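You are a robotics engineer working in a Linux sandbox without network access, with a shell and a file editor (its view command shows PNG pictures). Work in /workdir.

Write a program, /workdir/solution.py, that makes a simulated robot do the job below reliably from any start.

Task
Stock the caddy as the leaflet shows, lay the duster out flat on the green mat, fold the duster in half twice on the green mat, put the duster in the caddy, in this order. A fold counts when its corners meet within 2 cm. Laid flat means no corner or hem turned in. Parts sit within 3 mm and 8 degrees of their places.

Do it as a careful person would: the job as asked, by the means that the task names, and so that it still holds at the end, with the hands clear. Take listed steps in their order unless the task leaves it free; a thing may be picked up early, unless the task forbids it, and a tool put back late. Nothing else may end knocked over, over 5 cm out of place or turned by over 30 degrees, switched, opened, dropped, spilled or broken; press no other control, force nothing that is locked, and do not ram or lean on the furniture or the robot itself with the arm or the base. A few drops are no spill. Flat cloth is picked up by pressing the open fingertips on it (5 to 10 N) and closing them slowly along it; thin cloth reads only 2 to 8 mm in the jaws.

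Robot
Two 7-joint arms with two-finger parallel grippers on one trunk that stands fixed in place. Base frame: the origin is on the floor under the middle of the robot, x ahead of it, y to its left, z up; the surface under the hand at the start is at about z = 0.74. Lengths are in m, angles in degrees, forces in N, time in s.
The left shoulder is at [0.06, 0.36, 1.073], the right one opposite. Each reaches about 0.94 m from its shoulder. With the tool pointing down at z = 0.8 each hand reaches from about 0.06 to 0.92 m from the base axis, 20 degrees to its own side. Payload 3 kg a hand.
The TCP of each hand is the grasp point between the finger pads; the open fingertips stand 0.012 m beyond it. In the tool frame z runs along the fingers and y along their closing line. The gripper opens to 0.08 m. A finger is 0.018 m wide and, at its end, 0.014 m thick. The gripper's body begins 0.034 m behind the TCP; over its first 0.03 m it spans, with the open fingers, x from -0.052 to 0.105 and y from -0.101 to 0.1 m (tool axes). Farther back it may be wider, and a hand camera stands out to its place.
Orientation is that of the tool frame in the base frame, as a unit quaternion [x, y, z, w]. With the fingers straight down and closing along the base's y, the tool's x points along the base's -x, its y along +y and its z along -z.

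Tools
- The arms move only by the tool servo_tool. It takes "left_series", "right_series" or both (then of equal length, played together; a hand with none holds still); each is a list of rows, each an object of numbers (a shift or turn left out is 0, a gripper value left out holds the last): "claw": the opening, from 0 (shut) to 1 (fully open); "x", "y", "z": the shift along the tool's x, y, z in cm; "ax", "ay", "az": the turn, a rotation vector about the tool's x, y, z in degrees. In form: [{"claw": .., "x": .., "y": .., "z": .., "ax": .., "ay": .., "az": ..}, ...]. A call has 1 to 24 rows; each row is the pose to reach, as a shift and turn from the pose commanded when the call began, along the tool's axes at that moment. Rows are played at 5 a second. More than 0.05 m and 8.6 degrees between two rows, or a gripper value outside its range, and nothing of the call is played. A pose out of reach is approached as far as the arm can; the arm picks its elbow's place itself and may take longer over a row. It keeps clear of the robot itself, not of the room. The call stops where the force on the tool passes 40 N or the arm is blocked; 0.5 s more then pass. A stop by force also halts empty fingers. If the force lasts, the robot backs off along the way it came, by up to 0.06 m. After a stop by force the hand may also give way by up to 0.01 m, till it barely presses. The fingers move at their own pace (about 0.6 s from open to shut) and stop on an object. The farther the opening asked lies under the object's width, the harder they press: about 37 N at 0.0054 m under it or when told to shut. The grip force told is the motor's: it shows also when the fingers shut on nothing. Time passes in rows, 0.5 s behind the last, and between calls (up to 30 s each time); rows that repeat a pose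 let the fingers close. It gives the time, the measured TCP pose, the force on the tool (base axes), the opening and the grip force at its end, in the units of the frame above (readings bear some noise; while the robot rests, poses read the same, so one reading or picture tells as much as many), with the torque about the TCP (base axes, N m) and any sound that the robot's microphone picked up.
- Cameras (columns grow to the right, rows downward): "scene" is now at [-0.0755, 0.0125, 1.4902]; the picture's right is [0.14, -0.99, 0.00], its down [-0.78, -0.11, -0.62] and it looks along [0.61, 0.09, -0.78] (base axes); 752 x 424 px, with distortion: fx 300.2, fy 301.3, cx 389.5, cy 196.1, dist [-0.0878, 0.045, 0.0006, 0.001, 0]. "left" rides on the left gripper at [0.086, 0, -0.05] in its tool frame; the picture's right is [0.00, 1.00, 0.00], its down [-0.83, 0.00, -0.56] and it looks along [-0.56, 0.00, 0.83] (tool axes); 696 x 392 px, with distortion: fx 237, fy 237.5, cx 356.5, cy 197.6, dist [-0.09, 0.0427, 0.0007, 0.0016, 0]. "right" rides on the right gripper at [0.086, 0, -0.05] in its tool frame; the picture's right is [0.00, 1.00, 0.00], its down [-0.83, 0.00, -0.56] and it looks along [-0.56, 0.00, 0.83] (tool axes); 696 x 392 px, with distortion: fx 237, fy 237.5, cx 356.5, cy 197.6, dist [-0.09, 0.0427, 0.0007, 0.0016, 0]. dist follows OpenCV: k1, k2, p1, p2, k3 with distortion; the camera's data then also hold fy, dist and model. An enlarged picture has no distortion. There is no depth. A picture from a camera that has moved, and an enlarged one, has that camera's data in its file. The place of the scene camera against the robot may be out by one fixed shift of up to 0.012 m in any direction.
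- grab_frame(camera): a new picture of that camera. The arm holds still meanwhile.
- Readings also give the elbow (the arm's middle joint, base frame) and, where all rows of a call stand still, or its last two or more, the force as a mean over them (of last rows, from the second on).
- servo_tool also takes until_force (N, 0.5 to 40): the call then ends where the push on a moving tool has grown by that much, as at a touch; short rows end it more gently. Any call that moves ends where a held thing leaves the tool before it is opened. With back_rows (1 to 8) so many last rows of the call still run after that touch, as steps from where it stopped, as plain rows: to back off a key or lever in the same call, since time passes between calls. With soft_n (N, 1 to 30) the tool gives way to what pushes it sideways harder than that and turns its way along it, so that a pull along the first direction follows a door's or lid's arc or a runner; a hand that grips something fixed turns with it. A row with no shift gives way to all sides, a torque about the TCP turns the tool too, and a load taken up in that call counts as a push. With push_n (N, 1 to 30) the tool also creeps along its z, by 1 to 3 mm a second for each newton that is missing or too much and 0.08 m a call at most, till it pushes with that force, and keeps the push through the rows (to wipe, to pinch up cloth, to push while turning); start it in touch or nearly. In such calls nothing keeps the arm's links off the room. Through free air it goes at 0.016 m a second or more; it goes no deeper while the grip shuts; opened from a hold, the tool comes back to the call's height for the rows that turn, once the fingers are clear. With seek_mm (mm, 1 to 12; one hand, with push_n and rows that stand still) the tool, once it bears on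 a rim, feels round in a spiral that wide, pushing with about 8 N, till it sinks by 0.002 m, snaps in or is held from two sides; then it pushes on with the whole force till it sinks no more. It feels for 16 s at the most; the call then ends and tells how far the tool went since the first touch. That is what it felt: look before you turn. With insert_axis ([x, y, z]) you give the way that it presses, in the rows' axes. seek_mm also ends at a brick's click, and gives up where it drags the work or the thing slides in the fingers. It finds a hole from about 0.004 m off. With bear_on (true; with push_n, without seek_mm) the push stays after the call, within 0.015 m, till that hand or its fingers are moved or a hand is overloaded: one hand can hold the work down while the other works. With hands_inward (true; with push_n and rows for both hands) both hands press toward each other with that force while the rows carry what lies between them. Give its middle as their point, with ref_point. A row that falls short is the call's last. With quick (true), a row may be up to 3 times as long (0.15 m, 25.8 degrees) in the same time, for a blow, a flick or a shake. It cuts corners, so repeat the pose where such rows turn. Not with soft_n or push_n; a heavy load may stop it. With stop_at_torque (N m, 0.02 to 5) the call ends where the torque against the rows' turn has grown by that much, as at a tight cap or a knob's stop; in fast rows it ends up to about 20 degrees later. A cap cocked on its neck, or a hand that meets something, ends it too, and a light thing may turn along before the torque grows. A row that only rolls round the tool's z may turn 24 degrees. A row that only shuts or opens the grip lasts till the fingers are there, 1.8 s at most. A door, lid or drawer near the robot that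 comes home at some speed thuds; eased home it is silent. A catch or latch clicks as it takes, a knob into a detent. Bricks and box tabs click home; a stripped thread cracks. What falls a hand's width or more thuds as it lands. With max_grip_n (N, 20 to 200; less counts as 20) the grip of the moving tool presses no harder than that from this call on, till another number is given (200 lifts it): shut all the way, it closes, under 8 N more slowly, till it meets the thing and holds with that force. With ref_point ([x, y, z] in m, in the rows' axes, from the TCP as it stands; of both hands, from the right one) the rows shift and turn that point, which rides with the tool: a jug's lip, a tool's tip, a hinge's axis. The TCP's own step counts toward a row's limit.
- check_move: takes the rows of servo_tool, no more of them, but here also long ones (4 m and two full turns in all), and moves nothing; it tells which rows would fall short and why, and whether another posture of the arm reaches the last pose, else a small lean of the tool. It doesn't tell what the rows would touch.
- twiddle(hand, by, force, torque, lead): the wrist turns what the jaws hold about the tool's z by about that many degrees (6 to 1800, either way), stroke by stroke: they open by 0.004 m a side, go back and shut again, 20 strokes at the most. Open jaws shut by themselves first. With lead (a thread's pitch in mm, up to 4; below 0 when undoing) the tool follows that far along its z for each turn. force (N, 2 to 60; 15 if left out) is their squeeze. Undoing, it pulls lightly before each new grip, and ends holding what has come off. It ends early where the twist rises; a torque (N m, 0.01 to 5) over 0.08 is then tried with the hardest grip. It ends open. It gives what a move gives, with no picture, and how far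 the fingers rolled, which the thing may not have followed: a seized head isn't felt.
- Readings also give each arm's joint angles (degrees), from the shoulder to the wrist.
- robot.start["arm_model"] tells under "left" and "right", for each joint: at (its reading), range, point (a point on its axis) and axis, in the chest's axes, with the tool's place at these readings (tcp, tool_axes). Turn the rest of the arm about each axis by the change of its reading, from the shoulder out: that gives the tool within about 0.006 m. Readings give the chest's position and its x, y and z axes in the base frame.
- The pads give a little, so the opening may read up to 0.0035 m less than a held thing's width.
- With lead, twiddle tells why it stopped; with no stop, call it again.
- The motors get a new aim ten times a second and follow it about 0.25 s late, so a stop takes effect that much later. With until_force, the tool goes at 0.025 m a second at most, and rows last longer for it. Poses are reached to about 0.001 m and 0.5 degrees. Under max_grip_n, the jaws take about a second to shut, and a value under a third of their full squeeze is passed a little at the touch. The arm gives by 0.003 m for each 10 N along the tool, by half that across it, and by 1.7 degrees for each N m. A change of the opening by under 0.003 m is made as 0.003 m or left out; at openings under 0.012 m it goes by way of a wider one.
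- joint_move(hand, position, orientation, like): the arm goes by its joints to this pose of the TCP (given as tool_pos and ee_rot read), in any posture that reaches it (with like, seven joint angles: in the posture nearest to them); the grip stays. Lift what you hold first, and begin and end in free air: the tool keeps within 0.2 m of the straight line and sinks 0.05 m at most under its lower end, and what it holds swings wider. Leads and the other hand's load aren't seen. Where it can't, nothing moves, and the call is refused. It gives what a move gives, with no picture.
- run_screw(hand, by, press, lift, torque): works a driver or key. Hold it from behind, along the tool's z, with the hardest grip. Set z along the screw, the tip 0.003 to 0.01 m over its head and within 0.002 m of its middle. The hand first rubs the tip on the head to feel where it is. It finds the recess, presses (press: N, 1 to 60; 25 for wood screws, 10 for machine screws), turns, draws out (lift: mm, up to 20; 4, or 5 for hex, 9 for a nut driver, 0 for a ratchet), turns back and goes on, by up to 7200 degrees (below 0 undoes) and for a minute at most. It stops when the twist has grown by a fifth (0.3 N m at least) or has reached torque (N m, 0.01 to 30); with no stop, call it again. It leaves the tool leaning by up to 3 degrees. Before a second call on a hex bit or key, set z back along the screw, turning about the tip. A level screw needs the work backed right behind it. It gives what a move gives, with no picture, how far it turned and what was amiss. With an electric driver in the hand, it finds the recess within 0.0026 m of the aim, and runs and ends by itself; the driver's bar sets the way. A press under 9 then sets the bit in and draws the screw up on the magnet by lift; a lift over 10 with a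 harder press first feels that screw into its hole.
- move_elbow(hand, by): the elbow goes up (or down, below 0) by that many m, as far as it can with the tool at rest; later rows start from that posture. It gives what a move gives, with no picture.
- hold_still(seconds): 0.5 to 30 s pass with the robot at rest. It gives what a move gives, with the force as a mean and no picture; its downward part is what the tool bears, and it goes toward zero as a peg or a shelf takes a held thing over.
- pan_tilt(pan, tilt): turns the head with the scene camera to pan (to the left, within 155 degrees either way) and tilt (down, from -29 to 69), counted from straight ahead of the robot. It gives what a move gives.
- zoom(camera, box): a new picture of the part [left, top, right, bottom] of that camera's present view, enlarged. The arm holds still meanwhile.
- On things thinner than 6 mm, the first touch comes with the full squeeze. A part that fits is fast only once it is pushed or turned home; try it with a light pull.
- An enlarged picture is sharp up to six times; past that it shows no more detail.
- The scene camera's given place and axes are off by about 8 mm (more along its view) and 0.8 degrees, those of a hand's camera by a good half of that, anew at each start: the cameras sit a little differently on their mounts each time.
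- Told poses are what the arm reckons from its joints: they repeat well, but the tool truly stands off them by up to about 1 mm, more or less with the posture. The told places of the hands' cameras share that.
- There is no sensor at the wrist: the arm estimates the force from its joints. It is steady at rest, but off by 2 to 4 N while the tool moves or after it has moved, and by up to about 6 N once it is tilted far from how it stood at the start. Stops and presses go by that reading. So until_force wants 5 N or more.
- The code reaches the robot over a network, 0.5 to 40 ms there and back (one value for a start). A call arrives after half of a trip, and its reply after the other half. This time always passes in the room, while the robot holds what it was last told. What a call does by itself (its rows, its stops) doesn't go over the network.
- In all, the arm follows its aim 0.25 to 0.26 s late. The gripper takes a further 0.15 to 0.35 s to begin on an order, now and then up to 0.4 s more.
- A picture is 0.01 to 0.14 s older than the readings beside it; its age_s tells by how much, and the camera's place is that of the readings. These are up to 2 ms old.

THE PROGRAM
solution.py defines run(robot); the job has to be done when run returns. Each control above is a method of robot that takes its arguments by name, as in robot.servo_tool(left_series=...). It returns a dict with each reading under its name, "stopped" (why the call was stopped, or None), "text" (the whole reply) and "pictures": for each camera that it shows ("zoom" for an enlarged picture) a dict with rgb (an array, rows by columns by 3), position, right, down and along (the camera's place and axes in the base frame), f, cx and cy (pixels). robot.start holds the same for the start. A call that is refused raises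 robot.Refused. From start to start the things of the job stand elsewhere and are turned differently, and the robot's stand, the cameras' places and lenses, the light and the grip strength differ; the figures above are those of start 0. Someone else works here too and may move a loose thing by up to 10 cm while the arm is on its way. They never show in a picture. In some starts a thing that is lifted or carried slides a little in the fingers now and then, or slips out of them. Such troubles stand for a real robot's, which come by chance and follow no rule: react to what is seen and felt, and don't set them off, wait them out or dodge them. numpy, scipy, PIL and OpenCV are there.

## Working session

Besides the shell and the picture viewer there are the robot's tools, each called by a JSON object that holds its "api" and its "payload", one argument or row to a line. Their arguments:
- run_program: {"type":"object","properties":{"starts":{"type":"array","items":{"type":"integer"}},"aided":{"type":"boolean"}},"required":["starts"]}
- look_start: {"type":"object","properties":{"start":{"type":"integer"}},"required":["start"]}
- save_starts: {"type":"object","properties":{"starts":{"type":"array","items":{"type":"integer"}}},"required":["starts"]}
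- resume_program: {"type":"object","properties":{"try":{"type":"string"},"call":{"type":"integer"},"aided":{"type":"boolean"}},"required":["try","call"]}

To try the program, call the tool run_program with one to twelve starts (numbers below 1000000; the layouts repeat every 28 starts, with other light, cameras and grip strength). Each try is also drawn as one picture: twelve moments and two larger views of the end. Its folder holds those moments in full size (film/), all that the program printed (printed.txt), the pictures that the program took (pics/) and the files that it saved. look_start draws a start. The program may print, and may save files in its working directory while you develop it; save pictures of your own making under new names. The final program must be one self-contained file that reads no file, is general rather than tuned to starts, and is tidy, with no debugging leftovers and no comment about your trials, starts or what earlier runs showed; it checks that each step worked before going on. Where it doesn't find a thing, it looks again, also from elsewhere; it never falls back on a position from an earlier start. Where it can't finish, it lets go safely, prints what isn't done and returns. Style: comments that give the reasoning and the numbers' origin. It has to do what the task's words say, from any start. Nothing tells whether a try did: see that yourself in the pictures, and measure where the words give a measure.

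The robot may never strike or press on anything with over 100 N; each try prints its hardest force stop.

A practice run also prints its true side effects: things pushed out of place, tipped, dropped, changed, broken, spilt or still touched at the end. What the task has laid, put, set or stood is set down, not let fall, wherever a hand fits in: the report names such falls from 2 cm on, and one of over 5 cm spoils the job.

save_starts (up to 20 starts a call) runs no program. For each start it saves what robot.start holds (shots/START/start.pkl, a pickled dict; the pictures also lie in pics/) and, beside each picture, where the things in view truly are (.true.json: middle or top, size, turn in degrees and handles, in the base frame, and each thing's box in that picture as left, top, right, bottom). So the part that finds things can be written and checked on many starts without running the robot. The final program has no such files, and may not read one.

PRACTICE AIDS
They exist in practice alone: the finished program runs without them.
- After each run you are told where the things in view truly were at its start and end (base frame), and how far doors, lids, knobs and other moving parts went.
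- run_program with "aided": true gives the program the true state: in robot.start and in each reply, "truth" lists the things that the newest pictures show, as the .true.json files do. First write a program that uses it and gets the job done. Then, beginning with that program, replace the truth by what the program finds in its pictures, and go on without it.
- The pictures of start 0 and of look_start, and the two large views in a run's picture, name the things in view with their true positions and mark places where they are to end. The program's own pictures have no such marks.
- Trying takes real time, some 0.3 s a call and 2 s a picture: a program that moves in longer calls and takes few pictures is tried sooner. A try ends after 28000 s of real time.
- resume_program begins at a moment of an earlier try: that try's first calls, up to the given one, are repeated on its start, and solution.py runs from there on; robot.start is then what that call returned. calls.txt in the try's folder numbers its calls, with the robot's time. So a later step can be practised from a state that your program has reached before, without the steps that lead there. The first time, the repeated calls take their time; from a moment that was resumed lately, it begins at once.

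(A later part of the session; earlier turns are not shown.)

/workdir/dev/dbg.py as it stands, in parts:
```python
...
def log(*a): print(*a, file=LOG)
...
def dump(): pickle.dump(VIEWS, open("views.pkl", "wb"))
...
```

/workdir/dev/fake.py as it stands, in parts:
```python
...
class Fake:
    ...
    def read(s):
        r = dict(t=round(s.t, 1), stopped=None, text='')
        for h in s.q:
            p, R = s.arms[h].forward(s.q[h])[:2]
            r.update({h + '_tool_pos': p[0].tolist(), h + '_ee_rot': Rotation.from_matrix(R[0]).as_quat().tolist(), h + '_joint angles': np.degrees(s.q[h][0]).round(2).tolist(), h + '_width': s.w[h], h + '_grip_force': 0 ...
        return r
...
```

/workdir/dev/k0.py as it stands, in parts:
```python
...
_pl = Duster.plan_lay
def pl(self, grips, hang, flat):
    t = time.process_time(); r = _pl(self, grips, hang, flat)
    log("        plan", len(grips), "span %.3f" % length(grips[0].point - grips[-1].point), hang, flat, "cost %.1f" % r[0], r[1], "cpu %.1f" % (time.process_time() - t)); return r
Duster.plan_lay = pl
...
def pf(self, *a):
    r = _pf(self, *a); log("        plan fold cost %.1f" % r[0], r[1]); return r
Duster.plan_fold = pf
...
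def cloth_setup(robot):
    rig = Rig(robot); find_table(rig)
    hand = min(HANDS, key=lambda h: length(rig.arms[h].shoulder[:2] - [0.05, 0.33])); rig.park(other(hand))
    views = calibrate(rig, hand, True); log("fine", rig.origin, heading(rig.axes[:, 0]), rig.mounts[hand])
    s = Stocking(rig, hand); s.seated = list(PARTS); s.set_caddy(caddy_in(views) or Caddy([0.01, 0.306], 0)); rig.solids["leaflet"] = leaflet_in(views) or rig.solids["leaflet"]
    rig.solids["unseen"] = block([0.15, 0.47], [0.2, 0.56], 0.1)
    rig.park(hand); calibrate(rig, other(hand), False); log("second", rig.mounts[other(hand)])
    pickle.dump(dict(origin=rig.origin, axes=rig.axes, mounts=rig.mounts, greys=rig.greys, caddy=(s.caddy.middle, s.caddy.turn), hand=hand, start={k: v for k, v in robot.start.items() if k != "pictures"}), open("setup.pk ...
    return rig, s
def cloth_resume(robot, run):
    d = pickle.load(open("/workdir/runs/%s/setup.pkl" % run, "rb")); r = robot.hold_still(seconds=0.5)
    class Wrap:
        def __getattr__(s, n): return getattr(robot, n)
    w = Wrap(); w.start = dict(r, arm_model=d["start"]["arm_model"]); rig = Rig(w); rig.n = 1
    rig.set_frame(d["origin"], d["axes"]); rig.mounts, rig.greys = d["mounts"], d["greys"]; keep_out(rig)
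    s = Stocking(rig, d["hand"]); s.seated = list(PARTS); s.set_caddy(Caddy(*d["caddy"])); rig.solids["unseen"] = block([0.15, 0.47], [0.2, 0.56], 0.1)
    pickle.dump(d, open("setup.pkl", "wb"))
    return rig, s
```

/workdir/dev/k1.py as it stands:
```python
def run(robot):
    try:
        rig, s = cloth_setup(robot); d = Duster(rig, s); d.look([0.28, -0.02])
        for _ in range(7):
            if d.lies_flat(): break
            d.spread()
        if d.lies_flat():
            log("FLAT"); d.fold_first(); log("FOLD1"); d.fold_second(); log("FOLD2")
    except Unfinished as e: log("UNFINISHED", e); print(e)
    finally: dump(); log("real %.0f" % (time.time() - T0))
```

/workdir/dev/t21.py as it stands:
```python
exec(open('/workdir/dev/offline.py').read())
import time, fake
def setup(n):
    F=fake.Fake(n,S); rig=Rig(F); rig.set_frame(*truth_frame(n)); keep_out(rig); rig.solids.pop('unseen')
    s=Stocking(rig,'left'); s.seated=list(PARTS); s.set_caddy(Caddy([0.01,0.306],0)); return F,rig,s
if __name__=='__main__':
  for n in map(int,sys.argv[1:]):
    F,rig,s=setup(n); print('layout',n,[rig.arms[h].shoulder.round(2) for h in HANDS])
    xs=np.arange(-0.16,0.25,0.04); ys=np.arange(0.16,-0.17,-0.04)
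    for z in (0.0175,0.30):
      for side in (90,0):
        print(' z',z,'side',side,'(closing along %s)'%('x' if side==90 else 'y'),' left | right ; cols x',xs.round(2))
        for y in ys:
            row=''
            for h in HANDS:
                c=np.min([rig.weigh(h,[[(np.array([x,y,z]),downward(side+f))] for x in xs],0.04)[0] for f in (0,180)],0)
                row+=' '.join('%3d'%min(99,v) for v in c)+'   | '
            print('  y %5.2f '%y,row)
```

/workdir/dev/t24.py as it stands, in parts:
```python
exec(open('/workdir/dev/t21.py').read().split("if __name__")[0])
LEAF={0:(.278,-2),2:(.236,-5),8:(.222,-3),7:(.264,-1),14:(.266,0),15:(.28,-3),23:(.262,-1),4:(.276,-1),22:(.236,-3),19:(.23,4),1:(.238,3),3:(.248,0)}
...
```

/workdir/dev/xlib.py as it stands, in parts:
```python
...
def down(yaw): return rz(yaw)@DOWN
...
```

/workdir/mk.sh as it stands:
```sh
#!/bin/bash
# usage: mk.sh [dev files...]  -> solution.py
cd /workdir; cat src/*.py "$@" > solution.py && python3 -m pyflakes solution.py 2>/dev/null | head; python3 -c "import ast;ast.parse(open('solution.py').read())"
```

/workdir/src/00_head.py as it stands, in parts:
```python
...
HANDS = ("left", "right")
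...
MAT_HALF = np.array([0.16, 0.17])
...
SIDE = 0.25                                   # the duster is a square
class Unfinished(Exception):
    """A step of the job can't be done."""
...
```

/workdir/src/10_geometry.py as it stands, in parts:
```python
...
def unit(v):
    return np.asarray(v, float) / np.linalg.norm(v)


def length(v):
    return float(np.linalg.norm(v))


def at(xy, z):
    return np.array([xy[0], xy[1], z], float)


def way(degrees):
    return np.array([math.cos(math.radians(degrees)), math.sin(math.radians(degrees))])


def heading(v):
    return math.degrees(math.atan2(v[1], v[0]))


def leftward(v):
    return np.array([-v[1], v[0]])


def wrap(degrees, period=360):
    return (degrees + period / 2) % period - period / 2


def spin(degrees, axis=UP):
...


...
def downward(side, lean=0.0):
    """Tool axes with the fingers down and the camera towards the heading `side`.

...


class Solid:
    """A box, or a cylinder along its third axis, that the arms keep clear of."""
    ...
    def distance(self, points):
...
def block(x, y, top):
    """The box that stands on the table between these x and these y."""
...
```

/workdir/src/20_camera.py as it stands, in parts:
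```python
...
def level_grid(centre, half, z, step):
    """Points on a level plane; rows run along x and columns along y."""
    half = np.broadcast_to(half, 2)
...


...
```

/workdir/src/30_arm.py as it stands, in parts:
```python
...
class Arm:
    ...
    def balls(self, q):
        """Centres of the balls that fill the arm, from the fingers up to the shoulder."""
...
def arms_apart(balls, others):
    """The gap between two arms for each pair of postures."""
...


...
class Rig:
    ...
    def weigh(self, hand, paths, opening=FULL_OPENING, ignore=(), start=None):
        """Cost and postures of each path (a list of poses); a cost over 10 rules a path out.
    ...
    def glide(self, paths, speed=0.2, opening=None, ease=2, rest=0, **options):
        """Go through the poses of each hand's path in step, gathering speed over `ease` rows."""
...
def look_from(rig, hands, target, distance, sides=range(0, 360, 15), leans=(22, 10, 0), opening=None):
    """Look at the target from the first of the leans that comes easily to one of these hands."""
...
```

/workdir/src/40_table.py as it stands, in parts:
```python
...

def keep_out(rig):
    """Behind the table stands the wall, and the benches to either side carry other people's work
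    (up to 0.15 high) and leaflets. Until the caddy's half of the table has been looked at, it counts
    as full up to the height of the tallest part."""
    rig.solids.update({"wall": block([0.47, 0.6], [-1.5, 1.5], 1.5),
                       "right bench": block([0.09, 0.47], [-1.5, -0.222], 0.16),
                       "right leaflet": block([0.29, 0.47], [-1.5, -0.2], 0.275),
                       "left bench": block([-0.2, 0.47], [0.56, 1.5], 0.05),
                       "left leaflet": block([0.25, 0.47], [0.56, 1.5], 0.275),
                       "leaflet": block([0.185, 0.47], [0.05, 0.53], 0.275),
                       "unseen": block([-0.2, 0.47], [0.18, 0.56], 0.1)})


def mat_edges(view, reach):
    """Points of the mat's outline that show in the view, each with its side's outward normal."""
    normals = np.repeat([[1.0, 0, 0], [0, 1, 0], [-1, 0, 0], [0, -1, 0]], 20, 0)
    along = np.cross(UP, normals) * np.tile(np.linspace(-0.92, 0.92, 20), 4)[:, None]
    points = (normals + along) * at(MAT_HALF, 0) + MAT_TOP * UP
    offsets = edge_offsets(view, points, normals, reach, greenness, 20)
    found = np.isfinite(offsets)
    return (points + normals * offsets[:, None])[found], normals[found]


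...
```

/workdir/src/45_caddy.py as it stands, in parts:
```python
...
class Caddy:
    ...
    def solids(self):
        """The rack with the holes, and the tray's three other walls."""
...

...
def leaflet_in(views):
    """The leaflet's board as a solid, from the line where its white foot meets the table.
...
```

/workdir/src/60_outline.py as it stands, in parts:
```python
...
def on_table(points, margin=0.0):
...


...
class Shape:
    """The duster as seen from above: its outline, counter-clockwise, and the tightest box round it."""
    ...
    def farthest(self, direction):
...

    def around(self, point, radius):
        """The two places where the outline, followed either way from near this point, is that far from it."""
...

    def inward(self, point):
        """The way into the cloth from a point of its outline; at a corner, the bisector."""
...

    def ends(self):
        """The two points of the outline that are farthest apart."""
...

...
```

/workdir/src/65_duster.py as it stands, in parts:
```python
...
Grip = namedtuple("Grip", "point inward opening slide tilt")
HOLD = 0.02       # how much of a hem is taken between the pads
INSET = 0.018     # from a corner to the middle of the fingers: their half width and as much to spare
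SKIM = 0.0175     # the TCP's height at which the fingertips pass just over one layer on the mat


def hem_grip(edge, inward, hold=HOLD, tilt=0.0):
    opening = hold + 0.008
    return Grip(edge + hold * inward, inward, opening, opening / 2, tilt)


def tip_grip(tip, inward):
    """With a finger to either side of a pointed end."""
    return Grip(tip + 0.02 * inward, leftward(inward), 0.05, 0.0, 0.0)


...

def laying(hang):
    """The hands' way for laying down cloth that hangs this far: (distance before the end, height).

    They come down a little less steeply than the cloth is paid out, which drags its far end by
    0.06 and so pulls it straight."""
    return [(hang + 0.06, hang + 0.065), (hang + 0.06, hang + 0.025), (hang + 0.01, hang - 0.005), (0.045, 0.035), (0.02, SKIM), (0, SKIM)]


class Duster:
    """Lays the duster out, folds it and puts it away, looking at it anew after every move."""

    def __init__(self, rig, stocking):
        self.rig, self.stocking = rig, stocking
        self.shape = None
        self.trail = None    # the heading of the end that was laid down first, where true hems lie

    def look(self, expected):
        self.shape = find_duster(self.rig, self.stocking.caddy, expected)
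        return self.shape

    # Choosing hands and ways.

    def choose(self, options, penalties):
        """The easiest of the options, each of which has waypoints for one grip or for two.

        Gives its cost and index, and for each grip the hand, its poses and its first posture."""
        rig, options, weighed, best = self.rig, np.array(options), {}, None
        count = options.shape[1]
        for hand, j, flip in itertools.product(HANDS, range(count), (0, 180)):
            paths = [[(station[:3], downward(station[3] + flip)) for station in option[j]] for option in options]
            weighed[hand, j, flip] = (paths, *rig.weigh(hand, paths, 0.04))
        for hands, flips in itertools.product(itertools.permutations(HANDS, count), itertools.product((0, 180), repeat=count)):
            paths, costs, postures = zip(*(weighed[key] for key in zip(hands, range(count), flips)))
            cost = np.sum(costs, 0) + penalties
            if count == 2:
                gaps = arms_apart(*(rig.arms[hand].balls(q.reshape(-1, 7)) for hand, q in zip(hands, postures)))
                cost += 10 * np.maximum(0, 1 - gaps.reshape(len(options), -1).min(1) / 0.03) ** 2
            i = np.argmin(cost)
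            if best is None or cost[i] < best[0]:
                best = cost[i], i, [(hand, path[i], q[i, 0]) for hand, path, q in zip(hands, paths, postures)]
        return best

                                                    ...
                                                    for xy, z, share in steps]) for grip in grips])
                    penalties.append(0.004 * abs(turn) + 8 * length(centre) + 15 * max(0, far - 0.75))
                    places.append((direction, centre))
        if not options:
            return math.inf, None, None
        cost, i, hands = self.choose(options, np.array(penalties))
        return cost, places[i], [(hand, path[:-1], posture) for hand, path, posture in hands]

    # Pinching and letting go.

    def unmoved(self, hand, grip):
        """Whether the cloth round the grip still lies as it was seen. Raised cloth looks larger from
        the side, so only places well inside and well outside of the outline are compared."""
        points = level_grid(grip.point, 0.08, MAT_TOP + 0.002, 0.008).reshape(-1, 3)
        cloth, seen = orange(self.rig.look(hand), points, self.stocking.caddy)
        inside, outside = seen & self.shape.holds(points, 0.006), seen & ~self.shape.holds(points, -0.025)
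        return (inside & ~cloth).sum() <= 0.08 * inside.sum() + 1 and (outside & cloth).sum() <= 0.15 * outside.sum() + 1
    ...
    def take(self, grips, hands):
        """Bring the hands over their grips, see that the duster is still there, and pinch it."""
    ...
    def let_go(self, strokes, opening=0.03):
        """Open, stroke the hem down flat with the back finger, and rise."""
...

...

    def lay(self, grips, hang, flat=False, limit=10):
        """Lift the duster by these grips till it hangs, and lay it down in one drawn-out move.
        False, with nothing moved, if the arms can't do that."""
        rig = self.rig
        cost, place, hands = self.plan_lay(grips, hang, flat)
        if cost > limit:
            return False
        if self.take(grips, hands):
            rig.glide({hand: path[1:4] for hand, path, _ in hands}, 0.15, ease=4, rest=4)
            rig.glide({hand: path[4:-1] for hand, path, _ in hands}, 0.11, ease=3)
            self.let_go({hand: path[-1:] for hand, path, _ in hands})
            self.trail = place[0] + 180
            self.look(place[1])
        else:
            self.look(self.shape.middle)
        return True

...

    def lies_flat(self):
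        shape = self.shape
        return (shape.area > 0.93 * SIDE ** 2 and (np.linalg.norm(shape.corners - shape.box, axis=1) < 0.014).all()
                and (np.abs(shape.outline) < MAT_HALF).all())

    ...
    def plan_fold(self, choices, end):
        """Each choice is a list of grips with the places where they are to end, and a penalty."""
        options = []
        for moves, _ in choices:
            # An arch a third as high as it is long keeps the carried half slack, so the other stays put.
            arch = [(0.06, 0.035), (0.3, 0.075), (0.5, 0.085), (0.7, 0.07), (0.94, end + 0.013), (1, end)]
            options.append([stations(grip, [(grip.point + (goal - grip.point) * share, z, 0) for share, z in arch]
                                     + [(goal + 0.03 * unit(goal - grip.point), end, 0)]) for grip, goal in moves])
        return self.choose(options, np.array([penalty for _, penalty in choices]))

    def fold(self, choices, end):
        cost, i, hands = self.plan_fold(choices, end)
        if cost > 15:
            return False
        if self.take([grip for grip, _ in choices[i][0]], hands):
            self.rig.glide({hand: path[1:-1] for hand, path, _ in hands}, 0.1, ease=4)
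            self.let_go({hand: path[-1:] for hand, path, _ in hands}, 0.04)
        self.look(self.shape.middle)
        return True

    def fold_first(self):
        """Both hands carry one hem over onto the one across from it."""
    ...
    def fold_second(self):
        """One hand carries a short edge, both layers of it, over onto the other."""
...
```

```bash
cd /workdir && python3 - <<'EOF'
import re
p='src/40_table.py'; s=open(p).read()
old=s[s.index('def keep_out(rig):'):s.index('def mat_edges')]
new='''def keep_out(rig):
    """Behind the table stands the wall, and the benches to either side carry other people's work
    and leaflets; on the right it is an amplifier, low at its near corner. Until the caddy's half of
    the table has been looked at, it counts as full up to the height of the tallest part."""
    rig.solids.update({"wall": block([0.47, 0.6], [-1.5, 1.5], 1.5),
                       "chassis": block([0.106, 0.47], [-1.5, -0.225], 0.05),
                       "valves": block([0.09, 0.47], [-1.5, -0.29], 0.16),
                       "transformer": block([0.18, 0.47], [-1.5, -0.23], 0.13),
                       "right leaflet": block([0.29, 0.47], [-1.5, -0.2], 0.275),
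                       "left bench": block([-0.2, 0.47], [0.56, 1.5], 0.05),
                       "left leaflet": block([0.25, 0.47], [0.56, 1.5], 0.275),
                       "leaflet": block([0.185, 0.47], [0.05, 0.53], 0.275),
                       "unseen": block([-0.2, 0.47], [0.18, 0.56], 0.1)})


'''
open(p,'w').write(s.replace(old,new))

p='src/65_duster.py'; s=open(p).read()
old=s[s.index('def tip_grip'):s.index('def laying')]
new='''def hem_grips(start, end, tilt=0.0):
    """At both ends of a straight hem that has the cloth on its left."""
    along = unit(end - start)
    return [hem_grip(edge, leftward(along), tilt=tilt) for edge in (start + INSET * along, end - INSET * along)]


def tip_grip(tip, inward, closing=90):
    """On a pointed end; by default with a finger to either side of it."""
    return Grip(tip + HOLD * inward, way(heading(inward) + closing), 0.05, 0.0, 0.0)


def tip_grips(a, b):
    return [tip_grip(a, unit(b - a)), tip_grip(b, unit(a - b))]


def stations(grip, points=()):
    """Waypoints (x, y, z, heading of the camera's side) that begin where the fingers come down."""
    side = heading(grip.inward) + 90
    return [(*grip.point - grip.slide * grip.inward, SKIM, side)] + [(*xy, z, side + turn) for xy, z, turn in points]


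'''
s=s.replace(old,new)
old=s[s.index('    def choose(self'):s.index('    # Pinching and letting go.')]
new='''    def rate(self, options):
        """The cost of each option, which has waypoints for one grip or for two, with the hands that
        suit it best; and for each of its grips that hand, its poses and its first posture."""
        rig, options, weighed = self.rig, np.array(options), {}
        count = options.shape[1]
        for hand, j, flip in itertools.product(HANDS, range(count), (0, 180)):
            paths = [[(station[:3], downward(station[3] + flip)) for station in option[j]] for option in options]
            weighed[hand, j, flip] = (paths, *rig.weigh(hand, paths, 0.04))
        least, picks = np.full(len(options), np.inf), [None] * len(options)
        for hands, flips in itertools.product(itertools.permutations(HANDS, count), itertools.product((0, 180), repeat=count)):
            paths, costs, postures = zip(*(weighed[key] for key in zip(hands, range(count), flips)))
            if count == 2:
                gaps = arms_apart(*(rig.arms[hand].balls(q.reshape(-1, 7)) for hand, q in zip(hands, postures)))
                costs += (10 * np.maximum(0, 1 - gaps.reshape(len(options), -1).min(1) / 0.03) ** 2,)
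            cost = 0.8 * np.max(costs, 0) + 0.2 * np.sum(costs, 0)
            for i in np.flatnonzero(cost < least):
                least[i], picks[i] = cost[i], [(hand, path[i], q[i, 0]) for hand, path, q in zip(hands, paths, postures)]
        return least, picks

    def free(self, points):
        """Whether cloth can lie at all of these places."""
        points = np.array([at(point, 0.01) for point in points])
        return on_table(points, 0.005).all() and all(solid.distance(points).min() > 0.01 for solid in self.rig.solids.values())

    def places_for(self, outcome):
        """Where the duster can be laid down with this outcome, as (heading, middle, penalty).

        The penalty tells how hard the grips would be that are to follow, and grows a little with
        the distance from the mat's middle."""
        if outcome not in self.places:
            hang, width = OUTCOMES[outcome]
            if outcome == "square":
                directions = [axis + off for axis in range(0, 360, 90) for off in (0, -6, 6, -12, 12)]
                centres = level_grid([0, 0], 0.03, 0, 0.01)
            else:
                directions, centres = range(0, 360, 15), level_grid([0.01, 0], [0.06, 0.04], 0, 0.02)
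            places, sequels = [], []
            for direction, centre in itertools.product(directions, centres[..., :2].reshape(-1, 2)):
                ahead, left = (hang + HOLD) / 2 * way(direction), width / 2 * way(direction + 90)
                front, back = centre + [ahead - left, ahead + left], centre + [left - ahead, -left - ahead]
                if outcome == "strip":
                    fits, next_grips = self.free([*front, *back]), [tip_grips(centre + ahead, centre - ahead)]
                elif outcome == "triangle":
                    fits, next_grips = self.free([*front, centre - ahead]), [hem_grips(front[1], centre - ahead), hem_grips(centre - ahead, front[0])]
                else:
                    fits, next_grips = (np.abs([front, back]) < MAT_HALF - 0.008).all(), [hem_grips(*back)]
                if fits and self.free([centre - ahead * (1 + 0.03 / length(ahead))]):
                    places.append((direction, centre))
                    sequels += [[stations(grip) for grip in grips] for grips in next_grips]
            costs = self.rate(sequels)[0].reshape(len(places), -1)
            costs = 0.8 * costs.min(1) + 0.2 * np.minimum(costs.max(1), 10)
            self.places[outcome] = [(direction, centre, cost + 10 * length(centre)) for (direction, centre), cost in zip(places, costs)]
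        return self.places[outcome]

    def plan_lay(self, grips, outcome):
        """The cost, place and hands for laying the duster down once it hangs from these grips."""
        middle, hang = np.mean([grip.point for grip in grips], 0), OUTCOMES[outcome][0]
        line = grips[0].point - grips[1].point if len(grips) == 2 else grips[0].inward
        if self.rate([[stations(grip) for grip in grips]])[0][0] > self.LIMIT:
            return math.inf, None, None
        options, penalties, places = [], [], []
        # The best few places of each heading are enough to choose from.
        ranked = sorted(self.places_for(outcome), key=lambda place: (place[0], place[2]))
        for _, group in itertools.groupby(ranked, lambda place: place[0]):
            for direction, centre, penalty in itertools.islice(group, 12 if outcome == "square" else 3):
                ahead = way(direction)
                end = centre + (hang - HOLD) / 2 * ahead
                for turn in wrap(direction + np.array([-90, 90]) - heading(line)):
                    if abs(turn) < 135 and penalty < 30:
                        steps = [(end - before * ahead, z, 1) for before, z in laying(hang)]
                        top, height = steps[0][:2]
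                        steps[:0] = [(middle + (top - middle) * share, height * rise, share) for share, rise in ((0.15, 0.4), (0.6, 0.85))]
                        steps.append((end + 0.025 * ahead, SKIM, 1))   # the stroke after letting go
                        options.append([stations(grip, [(xy + spin(share * turn)[:2, :2] @ (grip.point - middle), z, share * turn)
                                                        for xy, z, share in steps]) for grip in grips])
                        penalties.append(penalty + 0.005 * abs(turn))
                        places.append((direction, centre))
        costs, picks = self.rate(options)
        i = np.argmin(costs + penalties + 100 * (costs > self.LIMIT))
        return costs[i], places[i], picks[i]

'''
s=s.replace(old,new)
old=s[s.index('    def lay(self'):s.index('    def lies_flat')]
new='''    def lay(self, grips, outcome):
        """Lift the duster by these grips till it hangs, and lay it down in one drawn-out move.
        False, with nothing moved, if the arms can't do that."""
        rig = self.rig
        cost, place, hands = self.plan_lay(grips, outcome)
        if cost > self.LIMIT:
            return False
        if self.take(grips, hands):
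            rig.glide({hand: path[1:4] for hand, path, _ in hands}, 0.15, ease=4, rest=4)
            rig.glide({hand: path[4:-1] for hand, path, _ in hands}, 0.11, ease=3)
            self.let_go({hand: path[-1:] for hand, path, _ in hands})
            self.trail = place[0] + 180
            self.look(place[1])
        else:
            self.look(self.shape.middle)
        return True

    def spread(self):
        """One move towards laying the duster flat.

        Whatever it hangs from, a corner hangs lowest and is laid down first, with a hem to either
        side of it. Held at both ends of such a hem, the duster lies down more open than before; held
        by its two far ends, it makes a triangle with whole hems; held by a whole hem, it lies flat."""
        shape = self.shape
        if self.trail is not None:
            hems = [(a, b) for a, b in shape.hems(0.165) if unit(b - a) @ way(self.trail + 90) > 0.35]
            for a, b in sorted(hems, key=lambda hem: -length(hem[1] - hem[0]))[:3]:
                grips = [hem_grip(edge, leftward(unit(b - a))) for edge in (shape.around(a, INSET)[1], shape.around(b, INSET)[0])]
                if self.lay(grips, "square"):
                    return
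            a, b = shape.ends()
            if length(b - a) > 0.28 and self.lay(tip_grips(a, b), "triangle"):
                return
        # A heap is taken by its nearest lobe.
        for direction in ([] if self.trail is None else [self.trail]) + [180, 225, 135, 270, 90, 0]:
            tip = shape.farthest(way(direction))
            for closing in (90, 45, 135, 0):
                if self.lay([tip_grip(tip, shape.inward(tip), closing)], "strip"):
                    return
        raise Unfinished("the duster lies out of reach")

'''
s=s.replace(old,new)
s=s.replace('''SKIM = 0.0175     # the TCP's height at which the fingertips pass just over one layer on the mat
''','''SKIM = 0.0175     # the TCP's height at which the fingertips pass just over one layer on the mat

# How far the duster hangs down, and how wide it is, when held by one corner, by two opposite
# corners or by the two ends of a hem; named for the shape in which it is then laid down.
OUTCOMES = {"strip": (0.32, 0.04), "triangle": (0.165, 0.34), "square": (SIDE - HOLD, SIDE)}
''')
s=s.replace('''    """Lays the duster out, folds it and puts it away, looking at it anew after every move."""

''','''    """Lays the duster out, folds it and puts it away, looking at it anew after every move."""

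    LIMIT = 7   # the highest cost that is taken on: some 4 mm are then left to the nearest thing

''')
s=s.replace("        self.shape = None\n","        self.shape, self.places = None, {}\n")
s=s.replace('''        return self.choose(options, np.array([penalty for _, penalty in choices]))
''','''        costs, picks = self.rate(options)
        i = np.argmin(costs + [penalty for _, penalty in choices] + 100 * (costs > self.LIMIT + 2))
        return costs[i], i, picks[i]
''').replace("        if cost > 15:\n","        if cost > self.LIMIT + 2:\n")
open(p,'w').write(s)
EOF
./mk.sh
cat > dev/t20.py <<'EOF'
exec(open('/workdir/dev/t21.py').read().split("if __name__")[0])
LEAF={0:(.278,-2),2:(.236,-5),8:(.222,-3),7:(.264,-1),14:(.266,0),15:(.28,-3),23:(.262,-1),4:(.276,-1),22:(.236,-3),19:(.23,4),1:(.238,3),3:(.248,0)}
def poly(P):
    P=np.array(P,float); return Shape(np.concatenate([np.linspace(P[i-1],P[i],int(length(P[i]-P[i-1])*1000),endpoint=False) for i in range(len(P))]),True)
def setup2(n):
    F,rig,s=setup(n); x,t=LEAF[n]; axes=spin(t)@spin(20,[0,1,0])
    rig.solids['leaflet']=Solid([x,0.29,0]+axes@[0.03,0,0.142],[0.03,0.24,0.145],axes); return F,rig,s
for n in map(int,sys.argv[1:]):
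    F,rig,s=setup2(n); d=Duster(rig,s)
    d.look=lambda e: None; d.unmoved=lambda *a: True; d.has_cloth=lambda h: True
    _c=d.plan_lay; LAST=[None]
    def ch(g,o):
        t=time.time(); r=_c(g,o); LAST[0]=r[1] or LAST[0]
        pen=[p[2] for p in d.places.get(o,[]) if r[1] and p[0]==r[1][0] and (p[1]==r[1][1]).all()]
        print('   plan',o,'cost %.1f'%r[0],r[1],np.round(pen,1),[(h,(path[0][0][:2]*1000).round().tolist(),round(heading(path[0][1][:,0])),(path[-2][0][:2]*1000).round().tolist()) for h,path,q in r[2] or []],'%.1fs'%(time.time()-t)); return r
    d.plan_lay=ch; print(n)
    _f=d.plan_fold
    def pf(*a):
        r=_f(*a); print('   fold cost %.1f'%r[0],[(h,(path[0][0][:2]*1000).round().tolist(),round(heading(path[0][1][:,0])),(path[-2][0][:2]*1000).round().tolist()) for h,path,q in r[2]]); return r
    d.plan_fold=pf
    def put(P): d.shape=poly(np.array(P)@spin(d.trail)[:2,:2].T+LAST[0][1])
    try:
        d.shape=poly([[.2,-.02],[.25,-.1],[.38,-.08],[.33,.04]]); d.spread()
        put([[-.17,0],[.08,-.08],[.17,0],[.08,.08]]); d.spread()
        put([[-.09,.17],[-.09,-.17],[.09,0]]); d.spread()
        put(np.array([[-1,1],[-1,-1],[1,-1],[1,1]])*.124); d.spread(); put(np.array([[-1,1],[-1,-1],[1,-1],[1,1]])*.124); print('  sq',d.lies_flat()); d.fold_first()
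        put(np.array([[-1,1],[-1,-1],[0,-1],[0,1]])*.124); d.fold_second(); print('  t',F.t,F.short[:5])
    except Unfinished as e: print(e)
EOF
(python3 dev/t20.py 0 8 2 > /tmp/a.txt &  python3 dev/t20.py 14 23 4 > /tmp/b.txt; wait; cat /tmp/a.txt /tmp/b.txt)
```

```text
0
   plan strip cost 3.8 (165, array([0.01, 0.  ])) [0.1] [('left', [219.0, -26.0], -17, [-135.0, 39.0])] 1.7s
   plan triangle cost 0.0 (285, array([-0.01,  0.  ])) [0.1] [('right', [-135.0, 39.0], 165, [-136.0, -109.0]), ('left', [155.0, -39.0], -15, [154.0, -31.0])] 3.4s
   plan square cost 0.2 (174, array([0.01, 0.02])) [1.9] [('right', [159.0, -39.0], -32, [-105.0, -74.0]), ('left', [-21.0, 72.0], 148, [-83.0, 136.0])] 4.2s
   plan square cost 5.6 (102, array([0., 0.])) [0.] [('right', [116.0, -98.0], -96, [-125.0, 81.0]), ('left', [138.0, 113.0], -96, [82.0, 125.0])] 3.7s
  sq True
   fold cost 5.7 [('right', [-79.0, -137.0], -168, [-125.0, 80.0]), ('left', [128.0, -93.0], -168, [82.0, 124.0])]
   fold cost 0.0 [('right', [101.0, 85.0], -78, [-112.0, 40.0])]
  t 223.69999999999678 []
8
   plan strip cost inf None [] [] 0.0s
   plan strip cost inf None [] [] 0.0s
   plan strip cost 3.1 (210, array([-0.01,  0.  ])) [0.1] [('left', [219.0, -26.0], -152, [-140.0, -75.0])] 1.7s
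   plan triangle cost 0.0 (285, array([-0.01, -0.02])) [0.2] [('left', [120.0, 75.0], -150, [154.0, -51.0]), ('right', [-140.0, -75.0], -150, [-136.0, -129.0])] 3.5s
   plan square cost 3.5 (258, array([ 0.  , -0.01])) [0.7] [('right', [159.0, -59.0], -32, [82.0, -135.0]), ('left', [-21.0, 52.0], 148, [-125.0, -91.0])] 4.3s
   plan square cost 3.2 (258, array([ 0.  , -0.01])) [0.7] [('right', [127.0, 84.0], 168, [81.0, -135.0]), ('left', [-78.0, 127.0], 168, [-125.0, -91.0])] 3.7s
  sq True
   fold cost 3.3 [('right', [128.0, 83.0], 168, [82.0, -134.0]), ('left', [-79.0, 127.0], 168, [-125.0, -90.0])]
   fold cost 0.0 [('left', [-127.0, -46.0], 78, [86.0, -92.0])]
  t 226.8999999999966 []
2
   plan strip cost inf None [] [] 0.0s
   plan strip cost inf None [] [] 0.0s
   plan strip cost 1.3 (210, array([-0.01,  0.  ])) [0.1] [('left', [219.0, -26.0], -152, [-140.0, -75.0])] 1.7s
   plan triangle cost 0.0 (300, array([-0.03,  0.  ])) [0.3] [('left', [120.0, 75.0], -150, [136.0, 12.0]), ('right', [-140.0, -75.0], -150, [-124.0, -138.0])] 3.6s
   plan square cost 3.9 (186, array([0.01, 0.  ])) [3.9] [('left', [-73.0, 59.0], 77, [-105.0, 94.0]), ('right', [-122.0, -147.0], -103, [-83.0, -116.0])] 4.2s
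   plan square cost 6.9 (174, array([0.  , 0.02])) [5.2] [('right', [138.0, -93.0], -84, [-115.0, -74.0]), ('left', [116.0, 118.0], -84, [-93.0, 136.0])] 3.7s
  sq True
   fold cost 7.9 [('right', [106.0, -98.0], -96, [-115.0, -75.0]), ('left', [128.0, 113.0], 84, [-92.0, 136.0])]
   fold cost 1.3 [('right', [-49.0, 142.0], -6, [-72.0, -74.0])]
  t 190.59999999999826 [(99.9, 'left', 0.01), (100.1, 'left', 0.018), (100.3, 'left', 0.022), (100.5, 'left', 0.023), (133.7, 'left', 0.003)]
14
   plan strip cost 5.9 (165, array([0.01, 0.  ])) [0.1] [('left', [219.0, -26.0], 163, [-135.0, 39.0])] 1.7s
   plan triangle cost 0.2 (165, array([ 0.01, -0.02])) [0.3] [('left', [-135.0, 39.0], 165, [-21.0, 144.0]), ('right', [155.0, -39.0], -15, [-99.0, -146.0])] 3.5s
   plan square cost 0.2 (180, array([0.02, 0.01])) [0.3] [('right', [82.0, -31.0], -58, [-85.0, -96.0]), ('left', [-29.0, 149.0], 122, [-85.0, 116.0])] 3.5s
   plan square cost 0.3 (180, array([0.02, 0.02])) [0.3] [('right', [138.0, -96.0], -90, [-85.0, -86.0]), ('left', [138.0, 116.0], -90, [-85.0, 126.0])] 3.1s
  sq True
   fold cost 0.4 [('right', [138.0, -86.0], -90, [-84.0, -86.0]), ('left', [138.0, 126.0], -90, [-84.0, 126.0])]
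   fold cost 0.3 [('right', [-42.0, 136.0], 180, [-42.0, -81.0])]
  t 185.19999999999854 []
23
   plan strip cost inf None [] [] 0.0s
   plan strip cost inf None [] [] 0.0s
   plan strip cost 0.0 (210, array([0.01, 0.  ])) [0.1] [('left', [219.0, -26.0], -152, [-120.0, -75.0])] 1.8s
   plan triangle cost 0.2 (165, array([ 0.01, -0.02])) [0.3] [('left', [140.0, 75.0], -150, [-21.0, 144.0]), ('right', [-120.0, -75.0], -150, [-99.0, -146.0])] 3.7s
   plan square cost 7.9 (168, array([0.  , 0.01])) [3.6] [('right', [82.0, -31.0], -58, [-125.0, -72.0]), ('left', [-29.0, 149.0], 122, [-81.0, 135.0])] 3.9s
   plan square cost 7.7 (168, array([0.  , 0.01])) [3.6] [('right', [-108.0, -147.0], -152, [-125.0, -72.0]), ('left', [78.0, -47.0], -152, [-81.0, 135.0])] 3.0s
   plan triangle cost 0.2 (165, array([ 0.01, -0.02])) [0.3] [('left', [-38.0, 148.0], -105, [-21.0, 144.0]), ('right', [-116.0, -142.0], -105, [-99.0, -146.0])] 2.0s
   plan square cost 9.1 (168, array([0.  , 0.01])) [3.6] [('right', [97.0, -153.0], -105, [-125.0, -72.0]), ('left', [151.0, 52.0], -105, [-81.0, 135.0])] 3.2s
   plan triangle cost 0.2 (165, array([ 0.01, -0.02])) [0.3] [('left', [145.0, 58.0], -150, [-20.0, 149.0]), ('right', [-125.0, -98.0], -150, [-100.0, -151.0])] 2.0s
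  sq False
   fold cost 7.6 [('right', [97.0, -153.0], -105, [-118.0, -95.0]), ('left', [151.0, 52.0], -105, [-63.0, 109.0])]
   fold cost 0.2 [('right', [-20.0, 109.0], 165, [-76.0, -102.0])]
  t 175.49999999999898 [(150.5, 'left', 0.006), (150.7, 'left', 0.017), (150.9, 'left', 0.025), (151.1, 'left', 0.03), (151.3, 'left', 0.031)]
4
   plan strip cost 2.9 (165, array([0.01, 0.  ])) [0.1] [('right', [219.0, -26.0], 163, [-135.0, 39.0])] 1.8s
   plan triangle cost 0.0 (285, array([-0.01,  0.  ])) [2.1] [('left', [-135.0, 39.0], 165, [-136.0, -109.0]), ('right', [155.0, -39.0], -15, [154.0, -31.0])] 3.5s
   plan square cost 4.0 (258, array([ 0.  , -0.01])) [0.7] [('right', [159.0, -39.0], 148, [82.0, -135.0]), ('left', [-21.0, 72.0], 148, [-125.0, -91.0])] 2.3s
   plan square cost 4.5 (258, array([ 0.  , -0.01])) [0.7] [('right', [127.0, 84.0], 168, [81.0, -135.0]), ('left', [-78.0, 127.0], 168, [-125.0, -91.0])] 1.6s
  sq True
   fold cost 3.6 [('right', [128.0, 83.0], 168, [82.0, -134.0]), ('left', [-79.0, 127.0], 168, [-125.0, -90.0])]
   fold cost 4.9 [('right', [-127.0, -46.0], -102, [86.0, -92.0])]
  t 179.69999999999882 [(170.8, 'right', 0.019), (171.0, 'right', 0.043), (171.9, 'right', 0.007), (172.1, 'right', 0.031), (172.3, 'right', 0.043)]
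```

```bash
cd /workdir && python3 - <<'EOF'
p='src/65_duster.py'; s=open(p).read()
s=s.replace("centres = level_grid([0, 0], 0.03, 0, 0.01)","centres = level_grid([0, 0], [0.027, 0.036], 0, 0.009)").replace("MAT_HALF - 0.008","MAT_HALF - 0.007")
open(p,'w').write(s)
p='dev/k0.py'; s=open(p).read()
s=s.replace("def pl(self, grips, hang, flat):","def pl(self, grips, outcome):").replace("_pl(self, grips, hang, flat)","_pl(self, grips, outcome)").replace("hang, flat, \"cost","outcome, \"cost")
s=s.replace('''rig.solids["leaflet"] = leaflet_in(views) or rig.solids["leaflet"]
''','''v = look_from(rig, [hand], [0.15, 0.3, 0], 0.42); lf = leaflet_in(views + [v]); log("leaflet", lf and lf.centre); rig.solids["leaflet"] = lf or rig.solids["leaflet"]
''').replace("hand=hand, start=","leaflet=vars(rig.solids['leaflet']), hand=hand, start=").replace('''    pickle.dump(d, open("setup.pkl", "wb"))''','''    rig.solids["leaflet"] = Solid(**d["leaflet"]); pickle.dump(d, open("setup.pkl", "wb"))''')
open(p,'w').write(s)
EOF
./mk.sh; python3 dev/t20.py 23 | cut -c1-150; ./mk.sh dev/dbg.py dev/k0.py dev/k1.py
```

```text
23
   plan strip cost inf None [] [] 0.1s
   plan strip cost inf None [] [] 0.1s
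   plan strip cost 0.0 (210, array([0.01, 0.  ])) [0.1] [('left', [219.0, -26.0], -152, [-120.0, -75.0])] 2.1s
   plan triangle cost 0.2 (165, array([ 0.01, -0.02])) [0.3] [('left', [140.0, 75.0], -150, [-21.0, 144.0]), ('right', [-120.0, -75.0], -150, [-99.0, 
   plan square cost 7.9 (168, array([0.   , 0.009])) [3.5] [('right', [82.0, -31.0], -58, [-125.0, -73.0]), ('left', [-29.0, 149.0], 122, [-81.0, 134.
   plan square cost 7.7 (168, array([0.   , 0.009])) [3.5] [('right', [-108.0, -147.0], -152, [-125.0, -73.0]), ('left', [78.0, -47.0], -152, [-81.0, 
   plan triangle cost 0.2 (165, array([ 0.01, -0.02])) [0.3] [('left', [-38.0, 148.0], -105, [-21.0, 144.0]), ('right', [-116.0, -142.0], -105, [-99.0
   plan square cost 9.1 (168, array([0.   , 0.009])) [3.5] [('right', [97.0, -153.0], -105, [-125.0, -73.0]), ('left', [151.0, 52.0], -105, [-81.0, 13
   plan triangle cost 0.2 (165, array([ 0.01, -0.02])) [0.3] [('left', [145.0, 58.0], -150, [-20.0, 149.0]), ('right', [-125.0, -98.0], -150, [-100.0,
  sq False
   fold cost 7.6 [('right', [97.0, -153.0], -105, [-118.0, -95.0]), ('left', [151.0, 52.0], -105, [-63.0, 109.0])]
   fold cost 0.2 [('right', [-20.0, 109.0], 165, [-76.0, -102.0])]
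  t 175.49999999999898 [(150.5, 'left', 0.006), (150.7, 'left', 0.017), (150.9, 'left', 0.025), (151.1, 'left', 0.03), (151.3, 'left', 0.031)]
```

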